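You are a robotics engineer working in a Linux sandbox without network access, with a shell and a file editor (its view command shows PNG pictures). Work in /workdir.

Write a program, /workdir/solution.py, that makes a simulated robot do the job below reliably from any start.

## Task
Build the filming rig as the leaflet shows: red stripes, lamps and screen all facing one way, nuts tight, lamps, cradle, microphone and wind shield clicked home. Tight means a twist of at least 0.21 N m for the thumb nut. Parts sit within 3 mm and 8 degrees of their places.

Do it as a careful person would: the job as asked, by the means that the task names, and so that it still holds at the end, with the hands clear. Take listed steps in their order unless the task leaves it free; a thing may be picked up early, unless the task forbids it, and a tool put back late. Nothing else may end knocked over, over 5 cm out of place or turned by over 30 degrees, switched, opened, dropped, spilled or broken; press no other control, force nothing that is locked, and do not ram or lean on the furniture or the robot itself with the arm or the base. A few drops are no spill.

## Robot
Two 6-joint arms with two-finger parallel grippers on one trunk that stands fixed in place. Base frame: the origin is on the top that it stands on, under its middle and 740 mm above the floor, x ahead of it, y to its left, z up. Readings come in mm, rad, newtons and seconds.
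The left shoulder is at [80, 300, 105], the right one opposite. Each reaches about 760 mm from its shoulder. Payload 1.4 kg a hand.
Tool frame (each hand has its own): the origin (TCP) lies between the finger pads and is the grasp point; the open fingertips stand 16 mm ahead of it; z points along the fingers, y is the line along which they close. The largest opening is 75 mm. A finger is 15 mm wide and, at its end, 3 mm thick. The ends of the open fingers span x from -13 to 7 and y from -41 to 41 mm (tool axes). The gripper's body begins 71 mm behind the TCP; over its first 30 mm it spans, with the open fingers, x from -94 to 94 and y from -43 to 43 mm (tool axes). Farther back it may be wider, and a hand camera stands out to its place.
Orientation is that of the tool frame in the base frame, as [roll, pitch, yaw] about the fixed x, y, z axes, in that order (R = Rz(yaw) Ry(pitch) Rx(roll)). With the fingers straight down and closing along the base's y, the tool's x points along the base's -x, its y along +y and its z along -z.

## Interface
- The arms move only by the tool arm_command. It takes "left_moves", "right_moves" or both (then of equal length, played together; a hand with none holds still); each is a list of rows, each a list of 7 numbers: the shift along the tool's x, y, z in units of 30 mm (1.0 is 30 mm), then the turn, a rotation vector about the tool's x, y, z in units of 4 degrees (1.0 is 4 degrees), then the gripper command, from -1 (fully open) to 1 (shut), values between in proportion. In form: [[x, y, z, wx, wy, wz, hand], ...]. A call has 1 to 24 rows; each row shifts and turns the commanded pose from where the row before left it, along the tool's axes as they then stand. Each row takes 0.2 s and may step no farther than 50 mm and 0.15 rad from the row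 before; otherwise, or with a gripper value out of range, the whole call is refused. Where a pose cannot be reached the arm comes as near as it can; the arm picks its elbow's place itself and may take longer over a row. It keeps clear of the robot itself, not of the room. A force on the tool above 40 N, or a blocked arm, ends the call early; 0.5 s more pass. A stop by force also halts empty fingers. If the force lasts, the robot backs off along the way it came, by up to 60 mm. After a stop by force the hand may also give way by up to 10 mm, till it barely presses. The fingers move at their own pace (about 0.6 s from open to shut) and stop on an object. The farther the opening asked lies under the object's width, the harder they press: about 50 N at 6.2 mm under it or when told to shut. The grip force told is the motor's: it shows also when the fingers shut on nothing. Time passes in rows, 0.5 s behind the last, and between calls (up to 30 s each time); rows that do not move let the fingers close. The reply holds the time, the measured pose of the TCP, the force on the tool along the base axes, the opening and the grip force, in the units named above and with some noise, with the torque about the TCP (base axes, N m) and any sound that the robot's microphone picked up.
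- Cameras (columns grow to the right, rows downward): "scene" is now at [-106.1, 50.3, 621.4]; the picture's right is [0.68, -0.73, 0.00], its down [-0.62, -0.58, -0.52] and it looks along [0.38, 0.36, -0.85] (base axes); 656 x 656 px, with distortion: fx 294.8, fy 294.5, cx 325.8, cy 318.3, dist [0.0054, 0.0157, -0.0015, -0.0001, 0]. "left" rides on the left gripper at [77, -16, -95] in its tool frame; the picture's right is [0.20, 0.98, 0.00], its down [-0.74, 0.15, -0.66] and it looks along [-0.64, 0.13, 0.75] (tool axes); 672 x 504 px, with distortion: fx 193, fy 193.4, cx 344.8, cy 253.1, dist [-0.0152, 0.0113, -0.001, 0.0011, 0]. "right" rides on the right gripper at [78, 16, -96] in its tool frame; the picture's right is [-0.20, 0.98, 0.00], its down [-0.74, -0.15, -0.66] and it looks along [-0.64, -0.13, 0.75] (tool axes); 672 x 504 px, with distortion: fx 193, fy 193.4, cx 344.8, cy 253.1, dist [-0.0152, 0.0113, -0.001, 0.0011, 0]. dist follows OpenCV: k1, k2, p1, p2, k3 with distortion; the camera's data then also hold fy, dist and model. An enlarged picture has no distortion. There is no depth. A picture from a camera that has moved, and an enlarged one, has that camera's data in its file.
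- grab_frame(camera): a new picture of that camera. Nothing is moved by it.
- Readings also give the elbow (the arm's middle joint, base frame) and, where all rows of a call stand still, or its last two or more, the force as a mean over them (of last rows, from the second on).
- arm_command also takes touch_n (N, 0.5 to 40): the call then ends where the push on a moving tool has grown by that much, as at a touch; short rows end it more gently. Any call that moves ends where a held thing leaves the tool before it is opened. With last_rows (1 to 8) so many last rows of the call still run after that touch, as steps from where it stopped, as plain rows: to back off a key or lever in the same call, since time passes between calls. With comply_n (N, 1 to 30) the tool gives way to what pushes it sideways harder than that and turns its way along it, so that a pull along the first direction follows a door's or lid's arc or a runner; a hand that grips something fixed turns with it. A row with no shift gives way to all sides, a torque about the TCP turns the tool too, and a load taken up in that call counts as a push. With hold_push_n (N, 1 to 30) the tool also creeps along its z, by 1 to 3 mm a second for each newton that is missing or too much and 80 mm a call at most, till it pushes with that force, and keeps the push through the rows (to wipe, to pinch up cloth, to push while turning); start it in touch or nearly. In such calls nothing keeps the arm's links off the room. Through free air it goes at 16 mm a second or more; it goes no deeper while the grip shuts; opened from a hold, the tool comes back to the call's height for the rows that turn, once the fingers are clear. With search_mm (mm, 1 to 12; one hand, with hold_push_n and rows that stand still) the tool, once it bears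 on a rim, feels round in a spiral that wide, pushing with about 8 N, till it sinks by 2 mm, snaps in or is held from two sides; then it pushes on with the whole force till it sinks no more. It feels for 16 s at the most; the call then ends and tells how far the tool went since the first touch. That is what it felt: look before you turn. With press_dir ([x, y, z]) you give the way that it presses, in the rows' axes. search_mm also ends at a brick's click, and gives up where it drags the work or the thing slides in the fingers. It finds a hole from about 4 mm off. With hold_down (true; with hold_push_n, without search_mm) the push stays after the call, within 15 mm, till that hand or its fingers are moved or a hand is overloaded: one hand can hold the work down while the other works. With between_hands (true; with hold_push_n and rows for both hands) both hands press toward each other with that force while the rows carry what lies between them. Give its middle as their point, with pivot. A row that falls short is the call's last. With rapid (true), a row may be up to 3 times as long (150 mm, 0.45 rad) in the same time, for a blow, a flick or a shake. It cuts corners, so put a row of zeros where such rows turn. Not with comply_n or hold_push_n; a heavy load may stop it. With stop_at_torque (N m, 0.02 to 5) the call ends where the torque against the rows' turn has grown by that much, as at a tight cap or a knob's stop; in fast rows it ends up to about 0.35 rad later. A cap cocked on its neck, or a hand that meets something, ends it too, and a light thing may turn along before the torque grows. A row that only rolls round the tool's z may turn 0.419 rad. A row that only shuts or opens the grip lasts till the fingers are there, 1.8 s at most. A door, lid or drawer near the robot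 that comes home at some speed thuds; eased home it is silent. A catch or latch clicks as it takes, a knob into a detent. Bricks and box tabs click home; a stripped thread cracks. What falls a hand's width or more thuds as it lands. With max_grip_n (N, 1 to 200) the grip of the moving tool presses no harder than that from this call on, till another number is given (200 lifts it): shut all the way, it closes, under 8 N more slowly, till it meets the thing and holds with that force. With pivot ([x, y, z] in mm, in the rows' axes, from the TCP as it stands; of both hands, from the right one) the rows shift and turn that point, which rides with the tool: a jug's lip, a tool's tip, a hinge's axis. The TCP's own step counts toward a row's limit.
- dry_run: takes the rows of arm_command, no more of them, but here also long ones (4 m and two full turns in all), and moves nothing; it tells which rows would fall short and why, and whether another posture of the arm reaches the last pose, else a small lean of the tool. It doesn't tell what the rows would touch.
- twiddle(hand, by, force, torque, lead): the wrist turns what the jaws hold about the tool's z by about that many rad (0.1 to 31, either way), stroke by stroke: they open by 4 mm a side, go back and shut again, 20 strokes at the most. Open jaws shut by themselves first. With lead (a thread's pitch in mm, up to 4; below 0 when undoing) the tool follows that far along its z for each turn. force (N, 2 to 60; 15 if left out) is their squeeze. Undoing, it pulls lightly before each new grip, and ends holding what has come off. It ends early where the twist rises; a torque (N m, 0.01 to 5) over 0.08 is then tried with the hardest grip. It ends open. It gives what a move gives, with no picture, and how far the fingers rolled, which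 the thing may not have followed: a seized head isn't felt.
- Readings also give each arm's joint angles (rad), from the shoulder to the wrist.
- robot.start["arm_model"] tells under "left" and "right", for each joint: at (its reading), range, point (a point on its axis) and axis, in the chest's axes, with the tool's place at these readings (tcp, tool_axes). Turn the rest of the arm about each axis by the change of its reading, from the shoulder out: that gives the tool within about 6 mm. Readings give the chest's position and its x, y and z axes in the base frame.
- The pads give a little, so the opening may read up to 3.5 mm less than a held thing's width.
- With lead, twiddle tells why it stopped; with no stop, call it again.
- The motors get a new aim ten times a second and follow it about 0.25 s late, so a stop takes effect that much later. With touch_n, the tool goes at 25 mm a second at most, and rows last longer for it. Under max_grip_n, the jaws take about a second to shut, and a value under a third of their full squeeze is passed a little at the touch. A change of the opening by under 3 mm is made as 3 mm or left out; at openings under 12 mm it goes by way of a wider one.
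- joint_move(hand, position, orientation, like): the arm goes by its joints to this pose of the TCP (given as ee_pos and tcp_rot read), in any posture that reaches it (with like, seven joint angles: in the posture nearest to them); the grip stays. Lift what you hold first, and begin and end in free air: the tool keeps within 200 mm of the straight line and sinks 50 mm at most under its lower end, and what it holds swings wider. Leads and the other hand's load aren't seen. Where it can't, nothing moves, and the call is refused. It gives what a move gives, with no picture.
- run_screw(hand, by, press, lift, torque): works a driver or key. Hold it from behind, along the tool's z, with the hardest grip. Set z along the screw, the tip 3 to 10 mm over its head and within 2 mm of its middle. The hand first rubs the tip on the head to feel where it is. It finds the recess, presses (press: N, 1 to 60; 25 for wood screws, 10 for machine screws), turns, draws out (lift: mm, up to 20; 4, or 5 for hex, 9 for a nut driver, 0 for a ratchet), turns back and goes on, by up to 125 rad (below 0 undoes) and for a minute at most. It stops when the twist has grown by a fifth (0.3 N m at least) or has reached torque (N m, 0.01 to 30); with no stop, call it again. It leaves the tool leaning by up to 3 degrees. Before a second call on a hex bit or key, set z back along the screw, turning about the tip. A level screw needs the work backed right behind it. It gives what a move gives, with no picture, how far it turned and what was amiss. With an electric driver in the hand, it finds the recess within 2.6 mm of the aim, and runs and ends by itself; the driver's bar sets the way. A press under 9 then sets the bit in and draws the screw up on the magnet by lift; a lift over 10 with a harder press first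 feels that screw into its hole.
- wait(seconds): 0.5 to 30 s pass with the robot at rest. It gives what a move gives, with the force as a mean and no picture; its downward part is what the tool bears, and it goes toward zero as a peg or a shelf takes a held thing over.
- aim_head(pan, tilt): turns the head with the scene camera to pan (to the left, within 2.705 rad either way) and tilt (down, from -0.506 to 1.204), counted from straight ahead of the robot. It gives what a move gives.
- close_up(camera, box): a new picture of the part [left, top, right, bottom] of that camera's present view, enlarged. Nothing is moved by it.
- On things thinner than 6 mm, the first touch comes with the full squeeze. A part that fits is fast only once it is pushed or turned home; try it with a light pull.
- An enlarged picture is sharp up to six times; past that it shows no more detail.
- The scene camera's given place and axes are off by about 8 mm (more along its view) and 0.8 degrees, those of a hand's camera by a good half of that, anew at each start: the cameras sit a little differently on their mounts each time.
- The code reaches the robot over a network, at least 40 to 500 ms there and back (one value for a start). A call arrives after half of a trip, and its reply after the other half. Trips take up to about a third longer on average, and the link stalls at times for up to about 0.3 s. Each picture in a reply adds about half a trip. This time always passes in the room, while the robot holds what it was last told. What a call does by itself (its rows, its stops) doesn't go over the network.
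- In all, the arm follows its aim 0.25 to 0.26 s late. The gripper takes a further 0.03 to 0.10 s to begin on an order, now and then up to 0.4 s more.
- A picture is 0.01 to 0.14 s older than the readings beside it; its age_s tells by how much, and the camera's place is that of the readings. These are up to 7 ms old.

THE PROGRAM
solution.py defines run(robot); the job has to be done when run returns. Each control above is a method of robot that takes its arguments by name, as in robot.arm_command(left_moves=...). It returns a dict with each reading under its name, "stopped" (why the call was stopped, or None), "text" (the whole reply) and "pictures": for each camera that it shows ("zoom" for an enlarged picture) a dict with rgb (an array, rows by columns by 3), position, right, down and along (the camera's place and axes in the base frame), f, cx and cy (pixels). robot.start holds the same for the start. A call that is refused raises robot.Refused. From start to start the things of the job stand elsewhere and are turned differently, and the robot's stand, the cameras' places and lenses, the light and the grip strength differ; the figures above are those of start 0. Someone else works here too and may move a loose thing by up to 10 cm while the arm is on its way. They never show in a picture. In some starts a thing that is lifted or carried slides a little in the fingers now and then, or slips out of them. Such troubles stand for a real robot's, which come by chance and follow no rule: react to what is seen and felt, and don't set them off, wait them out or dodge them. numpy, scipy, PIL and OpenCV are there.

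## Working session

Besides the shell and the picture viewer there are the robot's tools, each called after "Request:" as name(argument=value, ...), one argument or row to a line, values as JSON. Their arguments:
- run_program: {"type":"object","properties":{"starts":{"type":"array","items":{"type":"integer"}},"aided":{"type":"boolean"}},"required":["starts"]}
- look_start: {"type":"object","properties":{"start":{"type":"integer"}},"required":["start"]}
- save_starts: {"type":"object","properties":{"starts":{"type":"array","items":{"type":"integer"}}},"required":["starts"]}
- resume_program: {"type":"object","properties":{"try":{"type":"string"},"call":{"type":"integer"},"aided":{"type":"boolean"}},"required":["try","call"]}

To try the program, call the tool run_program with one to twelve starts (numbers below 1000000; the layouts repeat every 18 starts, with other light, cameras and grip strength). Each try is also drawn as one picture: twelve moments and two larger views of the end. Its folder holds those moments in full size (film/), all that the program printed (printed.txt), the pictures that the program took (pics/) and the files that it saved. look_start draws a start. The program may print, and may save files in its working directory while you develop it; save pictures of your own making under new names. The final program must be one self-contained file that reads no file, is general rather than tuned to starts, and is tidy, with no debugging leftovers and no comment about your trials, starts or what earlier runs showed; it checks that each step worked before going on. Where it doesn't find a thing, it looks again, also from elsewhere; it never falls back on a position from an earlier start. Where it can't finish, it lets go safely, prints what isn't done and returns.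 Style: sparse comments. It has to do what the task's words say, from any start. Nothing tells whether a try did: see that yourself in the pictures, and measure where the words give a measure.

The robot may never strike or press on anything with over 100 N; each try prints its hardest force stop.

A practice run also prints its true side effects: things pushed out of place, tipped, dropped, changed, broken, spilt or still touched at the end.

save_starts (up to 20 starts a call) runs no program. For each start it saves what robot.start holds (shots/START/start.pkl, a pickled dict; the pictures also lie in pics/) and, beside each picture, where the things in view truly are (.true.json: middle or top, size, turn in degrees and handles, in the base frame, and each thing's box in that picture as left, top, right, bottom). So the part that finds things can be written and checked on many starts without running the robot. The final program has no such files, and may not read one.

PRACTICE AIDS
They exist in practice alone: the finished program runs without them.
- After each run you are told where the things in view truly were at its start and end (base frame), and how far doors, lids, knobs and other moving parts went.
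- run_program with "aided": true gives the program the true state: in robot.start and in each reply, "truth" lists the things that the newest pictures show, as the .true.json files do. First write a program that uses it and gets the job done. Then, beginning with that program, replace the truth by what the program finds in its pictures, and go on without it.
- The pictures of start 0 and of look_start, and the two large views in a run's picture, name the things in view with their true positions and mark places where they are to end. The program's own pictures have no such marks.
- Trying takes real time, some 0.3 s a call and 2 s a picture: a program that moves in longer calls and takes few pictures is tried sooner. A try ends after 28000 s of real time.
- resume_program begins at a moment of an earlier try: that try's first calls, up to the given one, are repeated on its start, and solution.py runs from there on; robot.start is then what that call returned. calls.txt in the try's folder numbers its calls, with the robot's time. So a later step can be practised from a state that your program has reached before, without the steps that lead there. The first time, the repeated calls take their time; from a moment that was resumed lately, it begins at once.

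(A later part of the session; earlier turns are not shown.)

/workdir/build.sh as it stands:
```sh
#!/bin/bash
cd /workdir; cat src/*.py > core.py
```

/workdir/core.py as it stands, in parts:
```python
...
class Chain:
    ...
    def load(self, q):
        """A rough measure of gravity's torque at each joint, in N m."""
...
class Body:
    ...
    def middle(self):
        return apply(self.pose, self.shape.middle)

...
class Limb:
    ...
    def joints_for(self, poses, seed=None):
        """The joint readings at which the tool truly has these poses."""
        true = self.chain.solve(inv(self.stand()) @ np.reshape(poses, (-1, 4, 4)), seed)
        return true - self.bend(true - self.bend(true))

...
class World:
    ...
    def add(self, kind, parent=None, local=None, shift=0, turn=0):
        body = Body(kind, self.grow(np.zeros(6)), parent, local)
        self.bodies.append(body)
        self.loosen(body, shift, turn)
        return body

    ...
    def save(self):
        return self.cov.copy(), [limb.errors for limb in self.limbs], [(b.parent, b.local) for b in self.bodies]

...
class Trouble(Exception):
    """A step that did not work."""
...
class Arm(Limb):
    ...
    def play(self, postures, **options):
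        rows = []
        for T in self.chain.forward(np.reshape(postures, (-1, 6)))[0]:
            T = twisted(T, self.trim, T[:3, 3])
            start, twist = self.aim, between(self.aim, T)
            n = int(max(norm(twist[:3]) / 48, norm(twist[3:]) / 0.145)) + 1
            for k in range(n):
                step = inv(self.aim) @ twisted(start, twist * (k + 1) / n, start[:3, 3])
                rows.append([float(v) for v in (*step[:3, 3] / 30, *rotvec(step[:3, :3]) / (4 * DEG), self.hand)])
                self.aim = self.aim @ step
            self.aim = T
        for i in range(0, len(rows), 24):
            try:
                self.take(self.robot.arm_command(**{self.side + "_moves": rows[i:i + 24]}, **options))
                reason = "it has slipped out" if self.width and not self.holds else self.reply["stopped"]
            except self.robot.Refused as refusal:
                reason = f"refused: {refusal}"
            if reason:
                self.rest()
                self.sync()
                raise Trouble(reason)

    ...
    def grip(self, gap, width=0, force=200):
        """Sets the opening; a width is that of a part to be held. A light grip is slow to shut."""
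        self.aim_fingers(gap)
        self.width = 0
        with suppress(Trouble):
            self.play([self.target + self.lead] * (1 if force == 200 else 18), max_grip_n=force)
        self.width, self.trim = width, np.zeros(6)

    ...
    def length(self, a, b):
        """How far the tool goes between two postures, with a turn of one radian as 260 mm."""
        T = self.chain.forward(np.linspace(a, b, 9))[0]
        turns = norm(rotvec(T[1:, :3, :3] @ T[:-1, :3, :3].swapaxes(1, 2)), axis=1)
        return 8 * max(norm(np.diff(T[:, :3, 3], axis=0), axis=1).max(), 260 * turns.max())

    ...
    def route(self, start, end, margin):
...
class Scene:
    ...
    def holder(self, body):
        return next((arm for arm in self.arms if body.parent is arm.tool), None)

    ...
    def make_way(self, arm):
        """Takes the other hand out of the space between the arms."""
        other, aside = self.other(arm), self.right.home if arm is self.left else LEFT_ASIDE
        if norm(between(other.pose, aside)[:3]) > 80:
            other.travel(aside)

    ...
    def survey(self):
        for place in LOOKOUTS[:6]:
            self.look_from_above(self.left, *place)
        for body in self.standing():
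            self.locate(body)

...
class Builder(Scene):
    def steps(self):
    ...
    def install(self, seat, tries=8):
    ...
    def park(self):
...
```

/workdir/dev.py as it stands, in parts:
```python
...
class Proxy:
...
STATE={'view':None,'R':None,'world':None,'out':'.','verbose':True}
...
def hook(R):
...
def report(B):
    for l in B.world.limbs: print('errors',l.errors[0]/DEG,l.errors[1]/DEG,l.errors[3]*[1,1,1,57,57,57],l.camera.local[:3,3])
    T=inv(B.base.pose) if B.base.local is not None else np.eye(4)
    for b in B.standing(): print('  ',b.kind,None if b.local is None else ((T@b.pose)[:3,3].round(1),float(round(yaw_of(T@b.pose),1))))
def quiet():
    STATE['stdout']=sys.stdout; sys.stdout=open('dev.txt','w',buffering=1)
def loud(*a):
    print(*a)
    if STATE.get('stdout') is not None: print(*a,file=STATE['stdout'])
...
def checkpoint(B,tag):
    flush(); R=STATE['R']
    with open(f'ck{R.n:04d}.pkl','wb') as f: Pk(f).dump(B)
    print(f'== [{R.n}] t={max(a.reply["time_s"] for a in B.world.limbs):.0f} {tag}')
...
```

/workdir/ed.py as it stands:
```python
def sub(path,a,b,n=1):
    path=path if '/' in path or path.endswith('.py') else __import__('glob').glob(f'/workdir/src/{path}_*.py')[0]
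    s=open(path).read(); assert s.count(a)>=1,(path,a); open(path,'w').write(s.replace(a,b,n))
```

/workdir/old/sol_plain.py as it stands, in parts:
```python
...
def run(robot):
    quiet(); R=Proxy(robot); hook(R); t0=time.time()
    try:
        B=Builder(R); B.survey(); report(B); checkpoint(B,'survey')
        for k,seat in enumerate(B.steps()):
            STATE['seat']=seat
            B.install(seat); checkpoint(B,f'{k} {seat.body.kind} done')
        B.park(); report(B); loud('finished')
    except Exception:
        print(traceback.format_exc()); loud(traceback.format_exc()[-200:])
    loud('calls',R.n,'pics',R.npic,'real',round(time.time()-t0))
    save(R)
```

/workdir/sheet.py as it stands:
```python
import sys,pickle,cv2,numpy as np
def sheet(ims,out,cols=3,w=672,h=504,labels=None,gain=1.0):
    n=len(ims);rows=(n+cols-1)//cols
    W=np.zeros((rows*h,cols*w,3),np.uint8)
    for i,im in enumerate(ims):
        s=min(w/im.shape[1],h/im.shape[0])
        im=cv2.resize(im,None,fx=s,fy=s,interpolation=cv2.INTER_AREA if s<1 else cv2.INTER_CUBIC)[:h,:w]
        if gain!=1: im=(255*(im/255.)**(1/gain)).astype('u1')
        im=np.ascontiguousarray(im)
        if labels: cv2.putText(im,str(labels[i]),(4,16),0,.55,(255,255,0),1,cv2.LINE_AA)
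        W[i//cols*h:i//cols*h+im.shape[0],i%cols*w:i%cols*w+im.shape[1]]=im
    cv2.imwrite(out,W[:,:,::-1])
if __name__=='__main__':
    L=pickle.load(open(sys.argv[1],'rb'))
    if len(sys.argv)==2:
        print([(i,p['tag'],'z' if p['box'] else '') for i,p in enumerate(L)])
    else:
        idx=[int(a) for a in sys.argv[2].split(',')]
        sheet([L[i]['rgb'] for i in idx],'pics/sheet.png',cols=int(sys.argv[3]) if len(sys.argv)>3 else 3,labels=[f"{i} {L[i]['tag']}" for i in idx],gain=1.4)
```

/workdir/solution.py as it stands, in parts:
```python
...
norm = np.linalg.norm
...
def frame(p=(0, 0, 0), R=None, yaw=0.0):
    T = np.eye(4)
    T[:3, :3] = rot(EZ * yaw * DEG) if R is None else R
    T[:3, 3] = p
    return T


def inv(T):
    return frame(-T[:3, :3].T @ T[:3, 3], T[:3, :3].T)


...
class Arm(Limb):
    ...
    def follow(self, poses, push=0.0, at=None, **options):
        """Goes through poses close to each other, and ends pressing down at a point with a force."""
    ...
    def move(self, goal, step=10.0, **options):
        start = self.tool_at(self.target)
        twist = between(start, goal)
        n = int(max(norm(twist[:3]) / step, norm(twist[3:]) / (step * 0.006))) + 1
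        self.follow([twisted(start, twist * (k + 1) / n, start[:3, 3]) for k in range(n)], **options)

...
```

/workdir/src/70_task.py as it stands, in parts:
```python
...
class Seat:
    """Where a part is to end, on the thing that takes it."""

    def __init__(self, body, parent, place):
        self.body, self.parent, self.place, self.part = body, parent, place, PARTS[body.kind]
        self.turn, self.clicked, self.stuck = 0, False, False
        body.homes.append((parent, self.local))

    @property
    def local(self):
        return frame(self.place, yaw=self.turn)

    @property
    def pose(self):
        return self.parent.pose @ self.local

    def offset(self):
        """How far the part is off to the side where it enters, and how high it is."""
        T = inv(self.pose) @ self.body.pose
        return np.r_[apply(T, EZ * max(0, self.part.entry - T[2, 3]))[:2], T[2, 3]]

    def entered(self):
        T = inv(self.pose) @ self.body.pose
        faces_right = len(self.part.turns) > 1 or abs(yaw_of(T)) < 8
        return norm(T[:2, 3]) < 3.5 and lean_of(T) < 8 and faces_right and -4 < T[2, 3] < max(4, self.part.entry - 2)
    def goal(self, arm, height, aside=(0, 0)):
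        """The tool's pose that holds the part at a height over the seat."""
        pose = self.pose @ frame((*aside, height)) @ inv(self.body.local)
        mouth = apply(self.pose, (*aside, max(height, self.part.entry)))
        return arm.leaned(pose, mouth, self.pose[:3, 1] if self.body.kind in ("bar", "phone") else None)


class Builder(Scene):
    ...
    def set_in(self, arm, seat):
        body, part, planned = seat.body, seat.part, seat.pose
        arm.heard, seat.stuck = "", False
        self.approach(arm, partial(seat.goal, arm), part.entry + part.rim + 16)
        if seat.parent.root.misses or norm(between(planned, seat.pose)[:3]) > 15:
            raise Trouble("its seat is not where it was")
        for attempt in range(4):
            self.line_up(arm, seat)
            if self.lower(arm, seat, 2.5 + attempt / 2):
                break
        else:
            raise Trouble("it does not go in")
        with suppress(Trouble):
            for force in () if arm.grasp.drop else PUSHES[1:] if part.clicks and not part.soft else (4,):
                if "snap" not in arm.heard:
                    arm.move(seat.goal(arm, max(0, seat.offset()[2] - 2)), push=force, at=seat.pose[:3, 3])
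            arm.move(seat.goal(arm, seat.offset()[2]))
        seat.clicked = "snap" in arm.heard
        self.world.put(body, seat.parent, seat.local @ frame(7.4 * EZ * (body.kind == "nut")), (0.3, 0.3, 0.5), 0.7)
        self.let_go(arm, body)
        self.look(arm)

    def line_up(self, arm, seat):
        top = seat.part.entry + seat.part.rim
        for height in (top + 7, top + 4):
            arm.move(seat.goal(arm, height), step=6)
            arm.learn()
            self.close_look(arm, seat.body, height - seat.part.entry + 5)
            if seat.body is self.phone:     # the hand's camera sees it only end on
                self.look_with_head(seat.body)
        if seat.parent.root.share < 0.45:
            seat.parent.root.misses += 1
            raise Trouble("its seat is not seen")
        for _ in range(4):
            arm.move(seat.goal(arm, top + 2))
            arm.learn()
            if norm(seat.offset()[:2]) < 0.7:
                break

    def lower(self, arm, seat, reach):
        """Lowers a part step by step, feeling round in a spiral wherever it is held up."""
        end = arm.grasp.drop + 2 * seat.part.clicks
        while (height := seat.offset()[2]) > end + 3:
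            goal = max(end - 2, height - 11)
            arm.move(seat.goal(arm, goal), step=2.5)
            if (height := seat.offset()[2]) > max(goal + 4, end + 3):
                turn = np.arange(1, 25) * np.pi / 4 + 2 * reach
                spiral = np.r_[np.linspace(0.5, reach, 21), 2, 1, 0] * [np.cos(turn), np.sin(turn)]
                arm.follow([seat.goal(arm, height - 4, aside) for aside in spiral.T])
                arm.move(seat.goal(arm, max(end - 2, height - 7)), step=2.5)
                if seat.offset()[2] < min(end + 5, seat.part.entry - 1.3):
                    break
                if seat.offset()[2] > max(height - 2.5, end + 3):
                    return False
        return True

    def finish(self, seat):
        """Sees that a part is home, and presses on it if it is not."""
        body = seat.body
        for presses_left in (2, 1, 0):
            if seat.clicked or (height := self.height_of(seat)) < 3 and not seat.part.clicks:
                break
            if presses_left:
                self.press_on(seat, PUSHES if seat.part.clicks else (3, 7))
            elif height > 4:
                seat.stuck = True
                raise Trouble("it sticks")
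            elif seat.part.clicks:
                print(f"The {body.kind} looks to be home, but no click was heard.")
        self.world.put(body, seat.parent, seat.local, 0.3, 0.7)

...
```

```bash
cd /workdir; cat > /tmp/e1.py <<'EOF'
import sys; sys.path.insert(0,'/workdir')
from ed import sub
sub('70','''        self.turn, self.clicked, self.stuck = 0, False, False
''','''        self.turn, self.clicked, self.stuck, self.misses = 0, False, False, 0
''')
sub('70','''    def offset(self):
''','''    @property
    def aim(self):
        """After a few misses the part is aimed beside where the seat is seen, each time another way."""
        n = max(0, self.misses - 1)
        way = np.array([np.cos(2.4 * n), np.sin(2.4 * n) * (1.8 if self.body.kind == "phone" else 1)])
        return way * 0.8 * np.sqrt(n % 9)

    def offset(self):
''')
sub('70','''        pose = self.pose @ frame((*aside, height)) @ inv(self.body.local)
''','''        aside = self.aim + aside
        pose = self.pose @ frame((*aside, height)) @ inv(self.body.local)
''')
sub('70','''        for attempt in range(4):
            self.line_up(arm, seat)
            if self.lower(arm, seat, 2.5 + attempt / 2):
                break
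''','''        for _ in range(4):
            self.line_up(arm, seat)
            if self.lower(arm, seat):
                break
            seat.misses += 1
''')
sub('70','''            if norm(seat.offset()[:2]) < 0.7:''','''            if norm(seat.offset()[:2] - seat.aim) < 0.7:''')
s=open('/workdir/src/70_task.py').read()
a=s.index('    def lower(self'); b=s.index('    def finish(self')
s=s[:a]+'''    def lower(self, arm, seat):
        """Lowers a part step by step, feeling round in widening circles wherever it is held up."""
        end = arm.grasp.drop + 2 * seat.part.clicks
        while (height := seat.offset()[2]) > end + 3:
            goal = max(end - 2, height - 11)
            arm.move(seat.goal(arm, goal), step=2.5)
            if (height := seat.offset()[2]) > max(goal + 4, end + 3):
                for radius in (2, 3.5, 5):
                    turn = np.arange(16) * np.pi / 6 + radius
                    circle = radius * np.r_[0.5, np.ones(13), 0.5, 0] * [np.cos(turn), np.sin(turn)]
                    path = [(height - 3.5, aside) for aside in circle.T] + [(max(end - 2, height - 7), (0, 0))]
                    arm.follow([seat.goal(arm, *step) for step in path])
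                    if seat.offset()[2] < min(end + 5, seat.part.entry - 1.3):
                        return True
                    if seat.offset()[2] < max(height - 2.5, end + 3):
                        break
                else:
                    return False
        return True

'''+s[b:]
open('/workdir/src/70_task.py','w').write(s)
EOF
python3 /tmp/e1.py; ./build.sh; python3 -c "import core"; sed 's/B.install(seat);/B.install(seat,4);/' old/sol_plain.py > solution.py; cat solution.py; cat tr.py sp.py knock.py
```

```text
import sys; sys.path.insert(0,'/workdir')
from dev import *
def run(robot):
    quiet(); R=Proxy(robot); hook(R); t0=time.time()
    try:
        B=Builder(R); B.survey(); report(B); checkpoint(B,'survey')
        for k,seat in enumerate(B.steps()):
            STATE['seat']=seat
            B.install(seat,4); checkpoint(B,f'{k} {seat.body.kind} done')
        B.park(); report(B); loud('finished')
    except Exception:
        print(traceback.format_exc()); loud(traceback.format_exc()[-200:])
    loud('calls',R.n,'pics',R.npic,'real',round(time.time()-t0))
    save(R)
import sys,glob,re
for d in sorted(glob.glob(f'runs/{sys.argv[1]}*')):
    print(d[5:]); last=''; n=0; out=[]
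    for l in open(d+'/dev.txt'):
        if m:=re.match(r'\s*\[(\d+)\]',l): n=m.group(1)
        if l.startswith('Trouble with') or 'FALLEN' in l or 'no click' in l or 'SLIP' in l or l.startswith('Stopped'):
            t=re.sub(r'stopped in row \d+ |; the commanded.*|Trouble with the ','',l.strip())[:90]
            if t!=last: out.append(f'{n}:{t}')
            else: out[-1]+='+'
            last=t
    for o in out: print('   ',o)
import sys,glob,re
ORDER='remote mic shield tube tube bar nut nut cradle lamp lamp battery battery filter filter phone'.split()
for d in sorted(glob.glob(f'runs/{sys.argv[1]}*')):
    k=-1; L=[l for l in open(d+'/dev.txt') if l.startswith('==') or 'OFF' in l]; out=[]
    off=lambda l:[float(v) for v in re.search(r'OFF \[(.*?)\]',l).group(1).split()]
    for i,l in enumerate(L):
        if l.startswith('=='): k=int(m.group(1))+1 if (m:=re.search(r't=\d+ (\d+) ',l)) else 0
        elif '/follow at' in l and 'lower' in l:
            nxt=L[i+2] if i+2<len(L) else ''
            out.append(f"{ORDER[k]}:{off(L[i-1])[2]:.0f}>{off(l)[2]:.0f}>{off(L[i+1])[2]:.0f}"+('X' if 'line_up' in nxt else ''))
    print(d[5:],' '.join(out))
import sys,glob,pickle,numpy as np,re,os
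for d in sorted(glob.glob(f'runs/{sys.argv[1]}*')):
    if not os.path.exists(d+'/log.pkl'): continue
    s,log=pickle.load(open(d+'/log.pkl','rb')); print(d[5:]); seen={}
    first=int(open(d+'/first.txt').read()) if os.path.exists(d+'/first.txt') else 0
    steps=[(int(m.group(1)),m.group(2)) for l in open(d+'/dev.txt') if (m:=re.match(r'== \[(\d+)\] t=\d+ (?:\d+ )?(\w+)',l))]
    out=[]
    for n,(k,kw,r) in enumerate(log,first+1):
        cur=next((w for c,w in steps if c>=n),'?')
        for t in r.get('truth') or []:
            c=np.array(t['centre']); L=seen.setdefault(t['name'],[])
            two=any(w in t['name'] for w in('lamp','batt','filter','tube','nut')) and 'tray' not in t['name']
            if cur!='?' and cur!='survey' and cur in t['name'] and not(cur=='phone' and 'cradle' in t['name']): seen[t['name']]=[]; continue
            j=min(range(len(L)),key=lambda j:np.linalg.norm(L[j][0]-c),default=None)
            if j is None or two and len(L)<2 and np.linalg.norm(L[j][0]-c)>25: L.append((c,t['yaw'],n)); continue
            dy=abs((t['yaw']-L[j][1]+90)%180-90)
            if np.linalg.norm(L[j][0]-c)>1.8 or dy>1.5 and not any(w in t['name'] for w in('tube','micro','shield','nut')):
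                out.append(f"  {L[j][2]}-{n} {cur}: {t['name']} {(c-L[j][0]).astype(int).tolist()} {dy:.0f}"); L[j]=(c,t['yaw'],n)
            else: L[j]=(L[j][0],L[j][1],n)
    print('\n'.join(out[:int(sys.argv[2]) if len(sys.argv)>2 else 10]))
```

```bash
cd /workdir; cat old/sol_drop_024.py; ls runs/026_start17 | head; head -5 runs/026_start17/calls.txt; ls runs/025_start8 | head -30 | tr '\n' ' '
```

```text
import sys; sys.path.insert(0,'/workdir')
from dev import *
NAMES={'remote':'shutter remote','microphone':'stick microphone','shield':'wind shield','tube':'spacer tube','bar':'cross bar','nut':'thumb nut','cradle':'phone cradle','lamp':'video lamp','battery':'battery pack','filter':'warm filter','phone':'smartphone'}
START=int(os.getcwd().split('start')[-1]) if 'start' in os.getcwd() else -1
DROP={5:0,6:0,12:8}
def truth(R,b,at):
    ts=[t for t in R.last_truth if t['name']==NAMES[b.kind]]
    return min(ts,key=lambda t:norm(np.array(t['centre'][:2])-at[:2])) if ts else None
def record(B,R,b):
    at=b.astray[:3,3]; checkpoint(B,f'{b.kind} FALLEN at {at.round()}'); a=B.left
    for turn,off in ((0,0),(70,25)):
        p=at[:2]+off
        B.look_from_above(a,*p,a.bearing(at)+turn)
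        B.look(a,np.array([(at[0]+i*110,at[1]+j*110,0) for i in (-1,1) for j in (-1,1)]))
        if t:=truth(R,b,at):
            c=np.array(t['centre'],float); r=norm(t['size'])/2+15
            B.look(a,np.array([c+(i*r,j*r,0) for i in (-1,1) for j in (-1,1)]))
    loud('FALLEN',b.kind,R.n,at.round(),t and (t['centre'],t.get('size'),t['yaw']))
def drop(B,R,seat,rng):
    b=seat.body; B.pick(seat); a=B.holder(b)
    end=a.joints_for(seat.goal(a,seat.part.entry+16) if seat.parent.root is B.base else a.leaned(shifted(B.base.pose,(-40,0,160))@inv(b.local),B.base.pose[:3,3]))[0]
    path=np.array(a.route(a.q,end)); s=np.r_[0,np.cumsum([a.length(p,q) for p,q in pairwise(path)])]
    u=np.linspace(0,s[-1]*rng.uniform(0.05,0.9),20); q=np.array([np.interp(u,s,path[:,j]) for j in range(6)]).T
    a.play(q); a.target,a.lead=q[-1],np.zeros(6); a.grip(a.gap+22); B.lose(b); a.rise(30); record(B,R,b)
def run(robot):
    quiet(); R=Proxy(robot); hook(R); t0=time.time(); rng=np.random.default_rng(START); loud(os.getcwd())
    try:
        B=Builder(R); B.survey(); report(B); checkpoint(B,'survey')
        def search(self,b,last):
            b.astray=last; record(self,R,b); raise KeyError('fallen')
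        Scene.search=search
        seats=list(B.steps())
        if DROP.get(START)==0: seats.append(seats.pop(5))
        for k,seat in enumerate(seats):
            STATE['seat']=seat
            if k>=DROP.get(START,99):
                STATE['seat']=None
                if seat.parent.local is None or seat.parent.root is not B.base: seat.parent,seat.place=B.base,(-40,0,130 if k>7 else 60)
                try: drop(B,R,seat,rng)
                except Trouble as e:
                    loud('drop trouble',seat.body.kind,e); B.recover(seat.body)
                    if a:=B.holder(seat.body): a.grip(70); B.lose(seat.body); a.rise(30); record(B,R,seat.body)
                continue
            B.install(seat); checkpoint(B,f'{k} {seat.body.kind} done')
        B.park(); report(B); loud('finished')
    except Exception:
        print(traceback.format_exc()); loud(traceback.format_exc()[-200:])
    loud('calls',R.n,'pics',R.npic,'real',round(time.time()-t0))
    save(R)
calls.txt
film
film.png
pics
printed.txt
solution.py
1 1.5 s joint_move
2 5.3 s arm_command
3 6.6 s wait
4 6.9 s grab_frame
5 15.2 s joint_move
calls.txt ck0020.pkl ck0049.pkl ck0076.pkl ck0117.pkl ck0154.pkl ck0193.pkl ck0222.pkl ck0368.pkl dev.txt film film.png log.pkl ov0003.jpg ov0006.jpg ov0010.jpg ov0013.jpg ov0016.jpg ov0020.jpg ov0024.jpg ov0026.jpg ov0028.jpg ov0033.jpg ov0037.jpg ov0039.jpg ov0041.jpg ov0048.jpg ov0049.jpg ov0053.jpg ov0055.jpg 
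```

```bash
cd /workdir; cat > old/sol_drop.py <<'EOF'
import sys; sys.path.insert(0,'/workdir')
from dev import *
START=int(os.getcwd().split('start')[-1]) if 'start' in os.getcwd() else -1
DROP={18:(0,4,8,11),19:(2,6,9,13),21:(1,7,10,15),23:(5,12,14,15)}.get(START,())
def run(robot):
    quiet(); R=Proxy(robot); hook(R); t0=time.time(); rng=np.random.default_rng(START); todo=set()
    set_in=Builder.set_in
    def set_in2(B,a,seat):
        if seat in todo:
            todo.remove(seat); B.make_way(a)
            end=a.joints_for(seat.goal(a,seat.part.entry+seat.part.rim+16))[0]
            path=np.array(a.route(a.q,end,14)); s=np.r_[0,np.cumsum([a.length(p,q) for p,q in pairwise(path)])]
            u=np.linspace(0,s[-1]*rng.uniform(0.1,0.9),20); q=np.array([np.interp(u,s,path[:,j]) for j in range(6)]).T
            a.play(q); a.target,a.lead=q[-1],np.zeros(6); w=a.width; a.grip(a.gap+22); a.grip(0,w)
            print('SLIP (forced) at',seat.body.middle.round()); checkpoint(B,f'{seat.body.kind} dropped')
            raise Trouble('it has slipped out')
        return set_in(B,a,seat)
    Builder.set_in=set_in2
    try:
        B=Builder(R); B.survey(); report(B); checkpoint(B,'survey'); failed=[]
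        for k,seat in enumerate(B.steps()):
            STATE['seat']=seat
            if k in DROP: todo.add(seat)
            if seat.parent in failed or seat.body.kind in('bar','nut') and any(b.kind in('tube','bar') for b in failed): failed.append(seat.body); continue
            try: B.install(seat,5 if k in DROP else 4); checkpoint(B,f'{k} {seat.body.kind} done')
            except Trouble as e:
                loud('FAILED',k,e,R.n); failed.append(seat.body); checkpoint(B,f'{k} {seat.body.kind} failed'); B.park()
                if any(B.holder(b) for b in failed): break
        B.park(); report(B); loud('finished')
    except Exception:
        print(traceback.format_exc()); loud(traceback.format_exc()[-200:])
    loud('calls',R.n,'pics',R.npic,'real',round(time.time()-t0))
    save(R)
EOF
cp old/sol_drop.py solution.py; cp core.py old/core_027.py
```

```text
(no output)
```

Request:
run_program(
  starts=[15,17,18,19,21,23],
  aided=true,
)

```text
start 15: the program ran to its end; ended at 1743 s after 1043 calls; force stops 0; side effects: none; picture: runs/027_start15/film.png
truly, at the start (base frame, mm): rig base middle [240.0, 300.0, 61.0], turned 90.0 degrees; cross bar middle [418.0, 280.0, 7.0], turned 81.0 degrees; spacer tube middle [270.0, 571.0, 44.0], turned 93.0 degrees; battery pack middle [173.0, -55.0, 31.0], turned 72.0 degrees; warm filter middle [220.0, -71.0, 35.0], turned 72.0 degrees; spacer tube middle [267.0, 633.0, 44.0], turned 93.0 degrees; battery pack middle [203.0, 36.0, 31.0], turned 72.0 degrees; warm filter middle [251.0, 20.0, 35.0], turned 72.0 degrees; smartphone middle [155.0, 565.0, 40.0], turned 93.0 degrees; shutter remote middle [352.0, -18.0, 9.0], turned 61.0 degrees; thumb nut middle [367.0, 479.0,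 8.0], turned 88.0 degrees; video lamp middle [112.0, -35.0, 44.0], turned 72.0 degrees; thumb nut middle [415.0, 503.0, 8.0], turned 95.0 degrees; video lamp middle [142.0, 56.0, 44.0], turned 72.0 degrees; phone cradle middle [210.0, 568.0, 45.0], turned 93.0 degrees; stick microphone middle [273.0, 509.0, 49.0], turned 93.0 degrees
truly, at the end (base frame, mm): rig base middle [240.0, 300.0, 61.0], turned 90.0 degrees; cross bar middle [200.0, 299.0, 99.0], turned 90.0 degrees; spacer tube middle [201.0, 225.0, 52.0], turned 45.0 degrees; battery pack middle [184.0, 435.0, 155.0], turned 90.0 degrees; warm filter middle [213.0, 435.0, 151.0], turned 90.0 degrees; spacer tube middle [200.0, 375.0, 52.0], turned 90.0 degrees; battery pack middle [182.0, 165.0, 155.0], turned 90.0 degrees; warm filter middle [212.0, 165.0, 151.0], turned 89.0 degrees; smartphone middle [200.0, 299.0, 170.0], turned 90.0 degrees; shutter remote middle [270.0, 346.0, 21.0], turned 90.0 degrees; thumb nut middle [200.0, 375.0, 113.0], turned 69.0 degrees; video lamp middle [195.0, 164.0, 130.0], turned 90.0 degrees; thumb nut middle [200.0, 225.0, 113.0], turned 10.0 degrees; video lamp middle [197.0, 434.0, 130.0], turned 90.0 degrees; phone cradle middle [200.0, 299.0, 131.0], turned 90.0 degrees; stick microphone middle [270.0, 250.0, 55.0], turned 60.0 degrees
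finished
calls 1043 pics 199 real 3297

start 17: the program ran to its end; ended at 1942 s after 1131 calls; force stops 0; side effects: none; picture: runs/027_start17/film.png
truly, at the start (base frame, mm): rig base middle [240.0, 300.0, 61.0], turned 90.0 degrees; cross bar middle [390.0, 327.0, 7.0], turned 77.0 degrees; spacer tube middle [237.0, 628.0, 44.0], turned 80.0 degrees; battery pack middle [228.0, -65.0, 31.0], turned 104.0 degrees; warm filter middle [276.0, -53.0, 35.0], turned 104.0 degrees; spacer tube middle [247.0, 689.0, 44.0], turned 80.0 degrees; battery pack middle [205.0, 28.0, 31.0], turned 104.0 degrees; warm filter middle [253.0, 40.0, 35.0], turned 104.0 degrees; smartphone middle [124.0, 647.0, 40.0], turned 80.0 degrees; shutter remote middle [367.0, -29.0, 9.0], turned 90.0 degrees; thumb nut middle [232.0, 485.0, 8.0], turned 111.0 degrees; video lamp middle [166.0, -80.0, 44.0], turned 104.0 degrees; thumb nut middle [333.0, 573.0, 8.0], turned 64.0 degrees; video lamp middle [143.0, 13.0, 44.0], turned 104.0 degrees; phone cradle middle [178.0, 638.0, 45.0], turned 80.0 degrees; stick microphone middle [227.0, 567.0, 49.0], turned 80.0 degrees
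truly, at the end (base frame, mm): rig base middle [240.0, 300.0, 61.0], turned 90.0 degrees; cross bar middle [200.0, 299.0, 99.0], turned 90.0 degrees; spacer tube middle [201.0, 225.0, 52.0], turned 29.0 degrees; battery pack middle [184.0, 434.0, 155.0], turned 90.0 degrees; warm filter middle [213.0, 435.0, 151.0], turned 89.0 degrees; spacer tube middle [200.0, 376.0, 52.0], turned 75.0 degrees; battery pack middle [184.0, 165.0, 155.0], turned 90.0 degrees; warm filter middle [213.0, 164.0, 151.0], turned 90.0 degrees; smartphone middle [201.0, 298.0, 170.0], turned 91.0 degrees; shutter remote middle [271.0, 345.0, 21.0], turned 90.0 degrees; thumb nut middle [200.0, 375.0, 113.0], turned 8.0 degrees; video lamp middle [197.0, 164.0, 130.0], turned 90.0 degrees; thumb nut middle [200.0, 225.0, 113.0], turned 9.0 degrees; video lamp middle [197.0, 434.0, 130.0], turned 90.0 degrees; phone cradle middle [200.0, 299.0, 131.0], turned 90.0 degrees; stick microphone middle [270.0, 250.0, 55.0], turned -16.0 degrees
finished
calls 1131 pics 215 real 3666

start 18: the program ran to its end; ended at 1906 s after 1194 calls; force stops 0; side effects: rig remote on the floor; picture: runs/027_start18/film.png
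truly, at the start (base frame, mm): rig base middle [240.0, 400.0, 61.0], turned 90.0 degrees; cross bar middle [395.0, 383.0, 7.0], turned 87.0 degrees; spacer tube middle [272.0, 727.0, 44.0], turned 98.0 degrees; battery pack middle [195.0, 55.0, 31.0], turned 82.0 degrees; warm filter middle [245.0, 48.0, 35.0], turned 82.0 degrees; spacer tube middle [263.0, 788.0, 44.0], turned 98.0 degrees; battery pack middle [209.0, 150.0, 31.0], turned 82.0 degrees; warm filter middle [258.0, 143.0, 35.0], turned 82.0 degrees; smartphone middle [158.0, 710.0, 40.0], turned 98.0 degrees; shutter remote middle [393.0, 79.0, 9.0], turned 61.0 degrees; thumb nut middle [447.0, 617.0, 8.0], turned 83.0 degrees; video lamp middle [132.0, 64.0, 44.0], turned 82.0 degrees; thumb nut middle [398.0, 697.0, 8.0], turned 105.0 degrees; video lamp middle [146.0, 159.0, 44.0], turned 82.0 degrees; phone cradle middle [213.0, 718.0, 45.0], turned 98.0 degrees; stick microphone middle [281.0, 665.0, 49.0], turned 98.0 degrees
truly, at the end (base frame, mm): rig base middle [240.0, 400.0, 61.0], turned 90.0 degrees; cross bar middle [200.0, 401.0, 99.0], turned 90.0 degrees; spacer tube middle [200.0, 324.0, 52.0], turned 75.0 degrees; battery pack middle [255.0, 264.0, 16.0], turned 171.0 degrees; warm filter middle [213.0, 535.0, 151.0], turned 90.0 degrees; battery pack middle [183.0, 266.0, 155.0], turned 90.0 degrees; warm filter middle [211.0, 266.0, 151.0], turned 90.0 degrees; smartphone middle [200.0, 401.0, 170.0], turned 90.0 degrees; thumb nut middle [200.0, 475.0, 113.0], turned 42.0 degrees; video lamp middle [195.0, 266.0, 130.0], turned 90.0 degrees; thumb nut middle [200.0, 325.0, 113.0], turned 69.0 degrees; video lamp middle [196.0, 536.0, 130.0], turned 90.0 degrees; phone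 cradle middle [200.0, 401.0, 131.0], turned 90.0 degrees; wind shield middle [270.0, 350.0, 91.0], turned 91.0 degrees; lamp holder middle [192.0, 104.0, 10.0], turned 82.0 degrees
FAILED 0 the remote cannot be set in 98
FAILED 11 the battery cannot be set in 1003
finished
calls 1194 pics 226 real 3701

start 19: the program ran to its end; ended at 2151 s after 1134 calls; force stops 0; side effects: none; picture: runs/027_start19/film.png
truly, at the start (base frame, mm): rig base middle [240.0, 400.0, 61.0], turned 90.0 degrees; cross bar middle [393.0, 385.0, 7.0], turned 97.0 degrees; spacer tube middle [262.0, 719.0, 44.0], turned 65.0 degrees; battery pack middle [193.0, 36.0, 31.0], turned 83.0 degrees; warm filter middle [242.0, 30.0, 35.0], turned 83.0 degrees; spacer tube middle [288.0, 775.0, 44.0], turned 65.0 degrees; battery pack middle [205.0, 132.0, 31.0], turned 83.0 degrees; warm filter middle [255.0, 125.0, 35.0], turned 83.0 degrees; smartphone middle [158.0, 767.0, 40.0], turned 65.0 degrees; shutter remote middle [426.0, 133.0, 9.0], turned 88.0 degrees; thumb nut middle [304.0, 571.0, 8.0], turned 108.0 degrees; video lamp middle [129.0, 44.0, 44.0], turned 83.0 degrees; thumb nut middle [422.0, 617.0, 8.0], turned 104.0 degrees; video lamp middle [142.0, 140.0, 44.0], turned 83.0 degrees; phone cradle middle [208.0, 744.0, 45.0], turned 65.0 degrees; stick microphone middle [236.0, 662.0, 49.0], turned 65.0 degrees
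truly, at the end (base frame, mm): rig base middle [240.0, 400.0, 61.0], turned 90.0 degrees; cross bar middle [200.0, 400.0, 99.0], turned 90.0 degrees; spacer tube middle [200.0, 324.0, 52.0], turned 61.0 degrees; battery pack middle [184.0, 534.0, 155.0], turned 90.0 degrees; warm filter middle [213.0, 535.0, 151.0], turned -90.0 degrees; spacer tube middle [200.0, 476.0, 52.0], turned 60.0 degrees; battery pack middle [184.0, 265.0, 155.0], turned 90.0 degrees; warm filter middle [213.0, 265.0, 151.0], turned 91.0 degrees; smartphone middle [200.0, 400.0, 170.0], turned 90.0 degrees; shutter remote middle [271.0, 444.0, 21.0], turned 90.0 degrees; video lamp middle [197.0, 265.0, 130.0], turned 90.0 degrees; thumb nut middle [200.0, 475.0, 113.0], turned 71.0 degrees; video lamp middle [196.0, 535.0, 130.0], turned 90.0 degrees; phone cradle middle [200.0, 400.0, 131.0], turned 90.0 degrees; wind shield middle [270.0, 350.0, 91.0], turned 154.0 degrees; lamp holder middle [189.0, 85.0, 10.0], turned 83.0 degrees
FAILED 6 the nut cannot be set in 453
finished
calls 1134 pics 238 real 3843

start 21: the program ran to its end; ended at 3012 s after 1461 calls; force stops 0; side effects: none; picture: runs/027_start21/film.png
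truly, at the start (base frame, mm): rig base middle [240.0, 400.0, 61.0], turned 90.0 degrees; cross bar middle [406.0, 391.0, 7.0], turned 74.0 degrees; spacer tube middle [248.0, 705.0, 44.0], turned 76.0 degrees; battery pack middle [203.0, 108.0, 31.0], turned 92.0 degrees; warm filter middle [253.0, 110.0, 35.0], turned 92.0 degrees; spacer tube middle [264.0, 765.0, 44.0], turned 76.0 degrees; battery pack middle [200.0, 204.0, 31.0], turned 92.0 degrees; warm filter middle [250.0, 206.0, 35.0], turned 92.0 degrees; smartphone middle [137.0, 734.0, 40.0], turned 76.0 degrees; shutter remote middle [345.0, 73.0, 9.0], turned 92.0 degrees; thumb nut middle [384.0, 620.0, 8.0], turned 124.0 degrees; video lamp middle [139.0, 107.0, 44.0], turned 92.0 degrees; thumb nut middle [341.0, 686.0, 8.0], turned 119.0 degrees; video lamp middle [136.0, 203.0, 44.0], turned 92.0 degrees; phone cradle middle [190.0, 720.0, 45.0], turned 76.0 degrees; stick microphone middle [233.0, 645.0, 49.0], turned 76.0 degrees
truly, at the end (base frame, mm): rig base middle [240.0, 400.0, 61.0], turned 90.0 degrees; cross bar middle [200.0, 400.0, 99.0], turned 90.0 degrees; spacer tube middle [200.0, 324.0, 52.0], turned 60.0 degrees; battery pack middle [184.0, 535.0, 155.0], turned 90.0 degrees; warm filter middle [212.0, 535.0, 151.0], turned 90.0 degrees; spacer tube middle [200.0, 475.0, 52.0], turned 60.0 degrees; battery pack middle [200.0, 205.0, 31.0], turned 91.0 degrees; warm filter middle [250.0, 206.0, 35.0], turned 92.0 degrees; smartphone middle [205.0, 716.0, 56.0], turned 78.0 degrees; thumb nut middle [200.0, 325.0, 113.0], turned 100.0 degrees; video lamp middle [213.0, 171.0, 47.0], turned -170.0 degrees; video lamp middle [196.0, 535.0, 130.0], turned 90.0 degrees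; phone cradle middle [200.0, 400.0, 131.0], turned 90.0 degrees; stick microphone middle [270.0, 350.0, 55.0], turned -129.0 degrees; wind shield middle [270.0, 350.0, 91.0], turned 165.0 degrees; lamp holder middle [191.0, 156.0, 10.0], turned 92.0 degrees
FAILED 7 the nut cannot be set in 647
FAILED 10 the lamp cannot be set in 786
FAILED 15 the phone cannot be set in 1456
finished
calls 1461 pics 370 real 5219

start 23: the program ran to its end; ended at 2519 s after 1276 calls; force stops 0; side effects: none; picture: runs/027_start23/film.png
truly, at the start (base frame, mm): rig base middle [240.0, 400.0, 61.0], turned 90.0 degrees; cross bar middle [385.0, 423.0, 7.0], turned 82.0 degrees; spacer tube middle [236.0, 683.0, 44.0], turned 94.0 degrees; battery pack middle [245.0, 75.0, 31.0], turned 103.0 degrees; warm filter middle [294.0, 86.0, 35.0], turned 103.0 degrees; spacer tube middle [232.0, 745.0, 44.0], turned 94.0 degrees; battery pack middle [223.0, 169.0, 31.0], turned 103.0 degrees; warm filter middle [272.0, 180.0, 35.0], turned 103.0 degrees; smartphone middle [121.0, 676.0, 40.0], turned 94.0 degrees; shutter remote middle [385.0, 83.0, 9.0], turned 114.0 degrees; thumb nut middle [303.0, 653.0, 8.0], turned 94.0 degrees; video lamp middle [183.0, 61.0, 44.0], turned 103.0 degrees; thumb nut middle [374.0, 720.0, 8.0], turned 113.0 degrees; video lamp middle [161.0, 154.0, 44.0], turned 103.0 degrees; phone cradle middle [176.0, 679.0, 45.0], turned 94.0 degrees; stick microphone middle [240.0, 621.0, 49.0], turned 94.0 degrees
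truly, at the end (base frame, mm): rig base middle [240.0, 400.0, 61.0], turned 90.0 degrees; cross bar middle [200.0, 399.0, 99.0], turned 90.0 degrees; spacer tube middle [200.0, 324.0, 52.0], turned 75.0 degrees; warm filter middle [212.0, 534.0, 151.0], turned 90.0 degrees; spacer tube middle [200.0, 475.0, 52.0], turned 75.0 degrees; battery pack middle [184.0, 264.0, 155.0], turned 90.0 degrees; warm filter middle [213.0, 265.0, 151.0], turned 91.0 degrees; smartphone middle [45.0, 724.0, 4.0], turned 92.0 degrees; thumb nut middle [200.0, 325.0, 113.0], turned 42.0 degrees; video lamp middle [196.0, 264.0, 130.0], turned 91.0 degrees; thumb nut middle [200.0, 475.0, 113.0], turned 101.0 degrees; video lamp middle [196.0, 534.0, 130.0], turned 90.0 degrees; phone cradle middle [200.0, 399.0, 131.0], turned 90.0 degrees; wind shield middle [270.0, 350.0, 91.0], turned 74.0 degrees; leaflet middle [-84.0, 617.0, 133.0], turned 92.0 degrees; phone holder middle [181.0, 679.0, 10.0], turned 93.0 degrees
FAILED 15 the phone cannot be set in 1270
finished
calls 1276 pics 254 real 4315
```

```bash
cd /workdir; python3 tr.py 027
```

```text
027_start15
027_start17
    321:nut: it has slipped out.
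027_start18
    49:SLIP (forced) at [426. 211.  94.]
    49:remote: it has slipped out.
    98:remote: there is no way to hold it.+++
    276:SLIP (forced) at [265. 571. 186.]
    276:tube: it has slipped out.
    831:SLIP (forced) at [262. 633. 151.]
    831:cradle: it has slipped out.
    988:SLIP (forced) at [251.  93. 124.]
    988:battery: it has slipped out.
    1003:battery: there is no way to hold it.+++
027_start19
    130:SLIP (forced) at [329. 239.  95.]
    130:shield: it has slipped out.
    367:SLIP (forced) at [222. 348. 142.]
    367:nut: it has slipped out.
    453:nut: there is no way to hold it.+++
    677:SLIP (forced) at [222. 209. 149.]
    677:lamp: it has slipped out.
    881:SLIP (forced) at [294. 100.  94.]
    881:filter: it has slipped out.
    963:filter: it is not between the fingers.+
027_start21
    88:SLIP (forced) at [298. 415.  91.]
    88:microphone: it has slipped out.
    632:SLIP (forced) at [270. 566. 130.]
    632:nut: it has slipped out.
    647:nut: there is no way to hold it.+++
    747:SLIP (forced) at [199. 215. 152.]
    747:lamp: it has slipped out.
    786:lamp: there is no way to hold it.+++
    947:SLIP (forced) at [204. 691. 167.]
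    947:phone: it has slipped out.
    1157:phone: the phone is not to be found.+
    1445:phone: it is not between the fingers.+
027_start23
    287:SLIP (forced) at [274. 431. 146.]
    287:bar: it has slipped out.
    898:SLIP (forced) at [214. 188. 205.]
    898:battery: it has slipped out.
    1052:SLIP (forced) at [264. 193. 110.]
    1052:filter: it has slipped out.
    1171:SLIP (forced) at [109. 692. 175.]
    1171:phone: it has slipped out.
    1201:phone: the fingers missed it.+++
```

View /workdir/runs/027_start18/film.png

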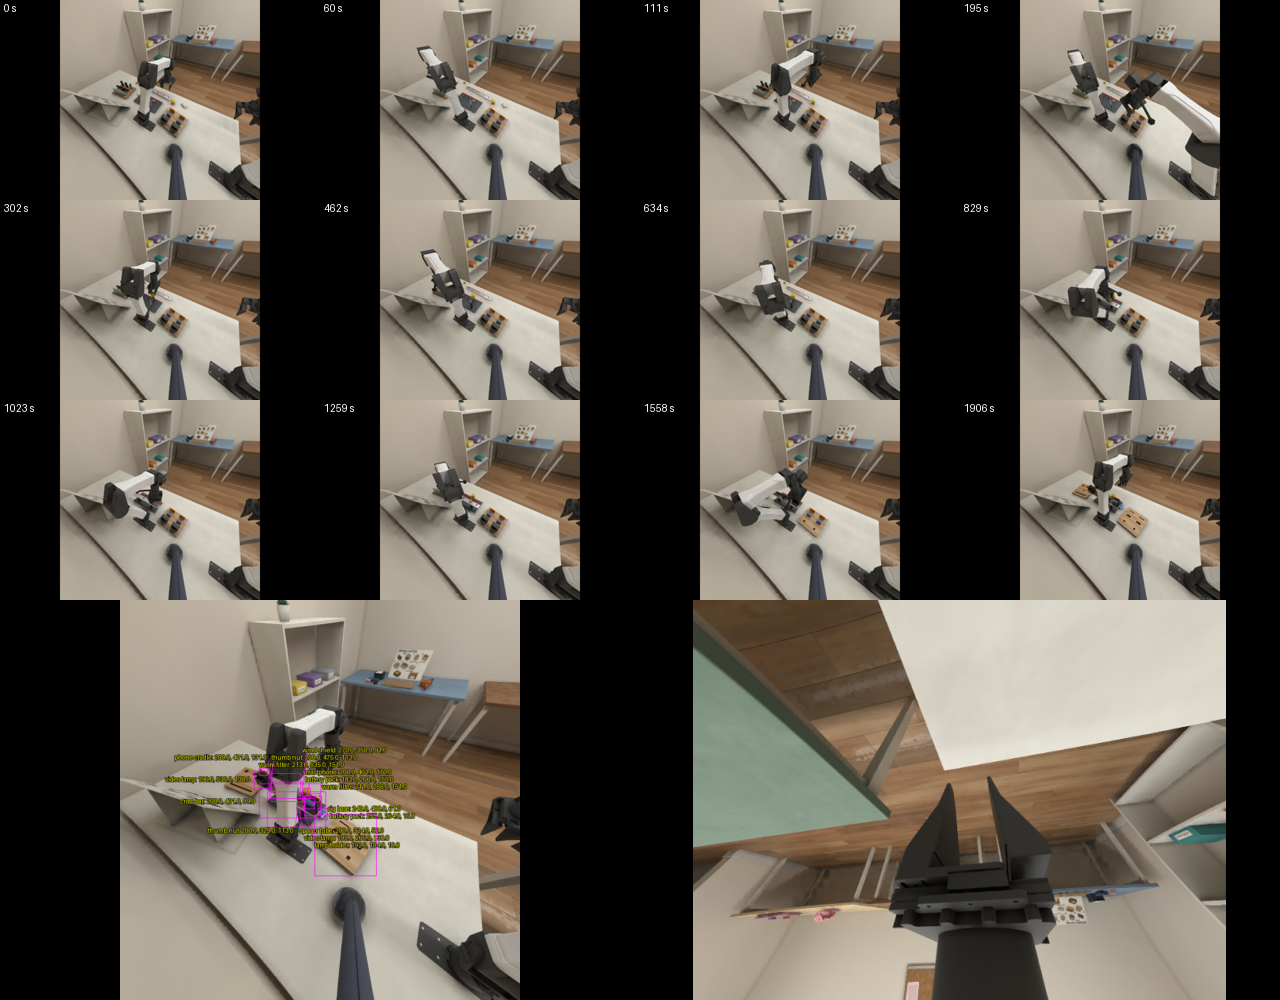

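```bash
cd /workdir; cat ov.py; cat > tru.py <<'EOF'
import sys,glob,pickle,os
d=glob.glob(f'runs/{sys.argv[1]}*')[0]; s,log=pickle.load(open(d+'/log.pkl','rb')); a,b=map(int,sys.argv[3].split('-'))
first=int(open(d+'/first.txt').read()) if os.path.exists(d+'/first.txt') else 0
last=None
for n,(k,kw,r) in enumerate(log,first+1):
    if a<=n<=b and r.get('truth'):
        t=[(t['centre'],t.get('size'),t['yaw']) for t in r['truth'] if sys.argv[2] in t['name']]
        if t!=last: print(n,t)
        last=t
EOF
python3 tru.py 027_start18 remote 40-98; python3 tru.py 027_start19 nut 360-453 | head -20;  python3 tru.py 027_start21 nut 625-647; python3 tru.py 027_start21 'video lamp' 745-786|head
```

```text
import sys,glob,cv2
from sheet import sheet
d=sys.argv[1] if sys.argv[1].startswith('/') else glob.glob(f'runs/{sys.argv[1]}*')[0]
fs=sorted(glob.glob(d+'/ov*.jpg'))
if len(sys.argv)<3: print([int(f[-8:-4]) for f in fs]); sys.exit()
sel=[]
for a in sys.argv[2].split(','):
    lo,hi=(a.split('-')*2)[:2]; sel+=[f for f in fs if int(lo)<=int(f[-8:-4])<=int(hi)]
sel=sel[:12];c=int(sys.argv[3]) if len(sys.argv)>3 else min(3,len(sel))
sheet([cv2.imread(f)[:,:,::-1] for f in sel],'pics/sheet.png',cols=c,labels=[f[-8:-4] for f in sel])
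40 [([393.0, 79.0, 9.0], [50.0, 30.0, 18.0], 61.0)]
44 [([393.0, 79.0, 23.0], [50.0, 30.0, 18.0], 61.0)]
45 [([393.0, 79.0, 24.0], [50.0, 30.0, 18.0], 61.0)]
47 [([409.0, 220.0, 94.0], [50.0, 30.0, 18.0], 70.0)]
48 [([611.0, 196.0, -469.0], [50.0, 30.0, 18.0], -33.0)]
49 [([918.0, 1014.0, -731.0], [50.0, 30.0, 18.0], -88.0)]
360 [([304.0, 571.0, 8.0], [30.0, 30.0, 15.0], 108.0), ([422.0, 617.0, 8.0], [30.0, 30.0, 15.0], 104.0)]
361 [([305.0, 571.0, 8.0], [30.0, 30.0, 15.0], 108.0), ([422.0, 617.0, 8.0], [30.0, 30.0, 15.0], 104.0)]
362 [([304.0, 570.0, 22.0], [30.0, 30.0, 15.0], 108.0), ([422.0, 617.0, 8.0], [30.0, 30.0, 15.0], 104.0)]
365 [([236.0, 352.0, 144.0], [30.0, 30.0, 15.0], 81.0), ([422.0, 617.0, 8.0], [30.0, 30.0, 15.0], 104.0)]
366 [([237.0, 351.0, 20.0], [30.0, 30.0, 15.0], 80.0), ([422.0, 617.0, 8.0], [30.0, 30.0, 15.0], 104.0)]
625 [([200.0, 325.0, 113.0], [30.0, 30.0, 15.0], 100.0), ([341.0, 686.0, 8.0], [30.0, 30.0, 15.0], 119.0)]
627 [([200.0, 325.0, 113.0], [30.0, 30.0, 15.0], 100.0), ([340.0, 686.0, 25.0], [30.0, 30.0, 15.0], 119.0)]
630 [([200.0, 325.0, 113.0], [30.0, 30.0, 15.0], 100.0), ([266.0, 572.0, 130.0], [30.0, 30.0, 15.0], 111.0)]
631 [([200.0, 325.0, 113.0], [30.0, 30.0, 15.0], 100.0), ([273.0, 540.0, 14.0], [30.0, 30.0, 15.0], -92.0)]
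745 [([201.0, 220.0, 151.0], [54.0, 44.0, 72.0], 91.0), ([196.0, 535.0, 130.0], [54.0, 44.0, 72.0], 90.0)]
746 [([213.0, 171.0, 47.0], [54.0, 44.0, 72.0], -171.0), ([196.0, 535.0, 130.0], [54.0, 44.0, 72.0], 90.0)]
```

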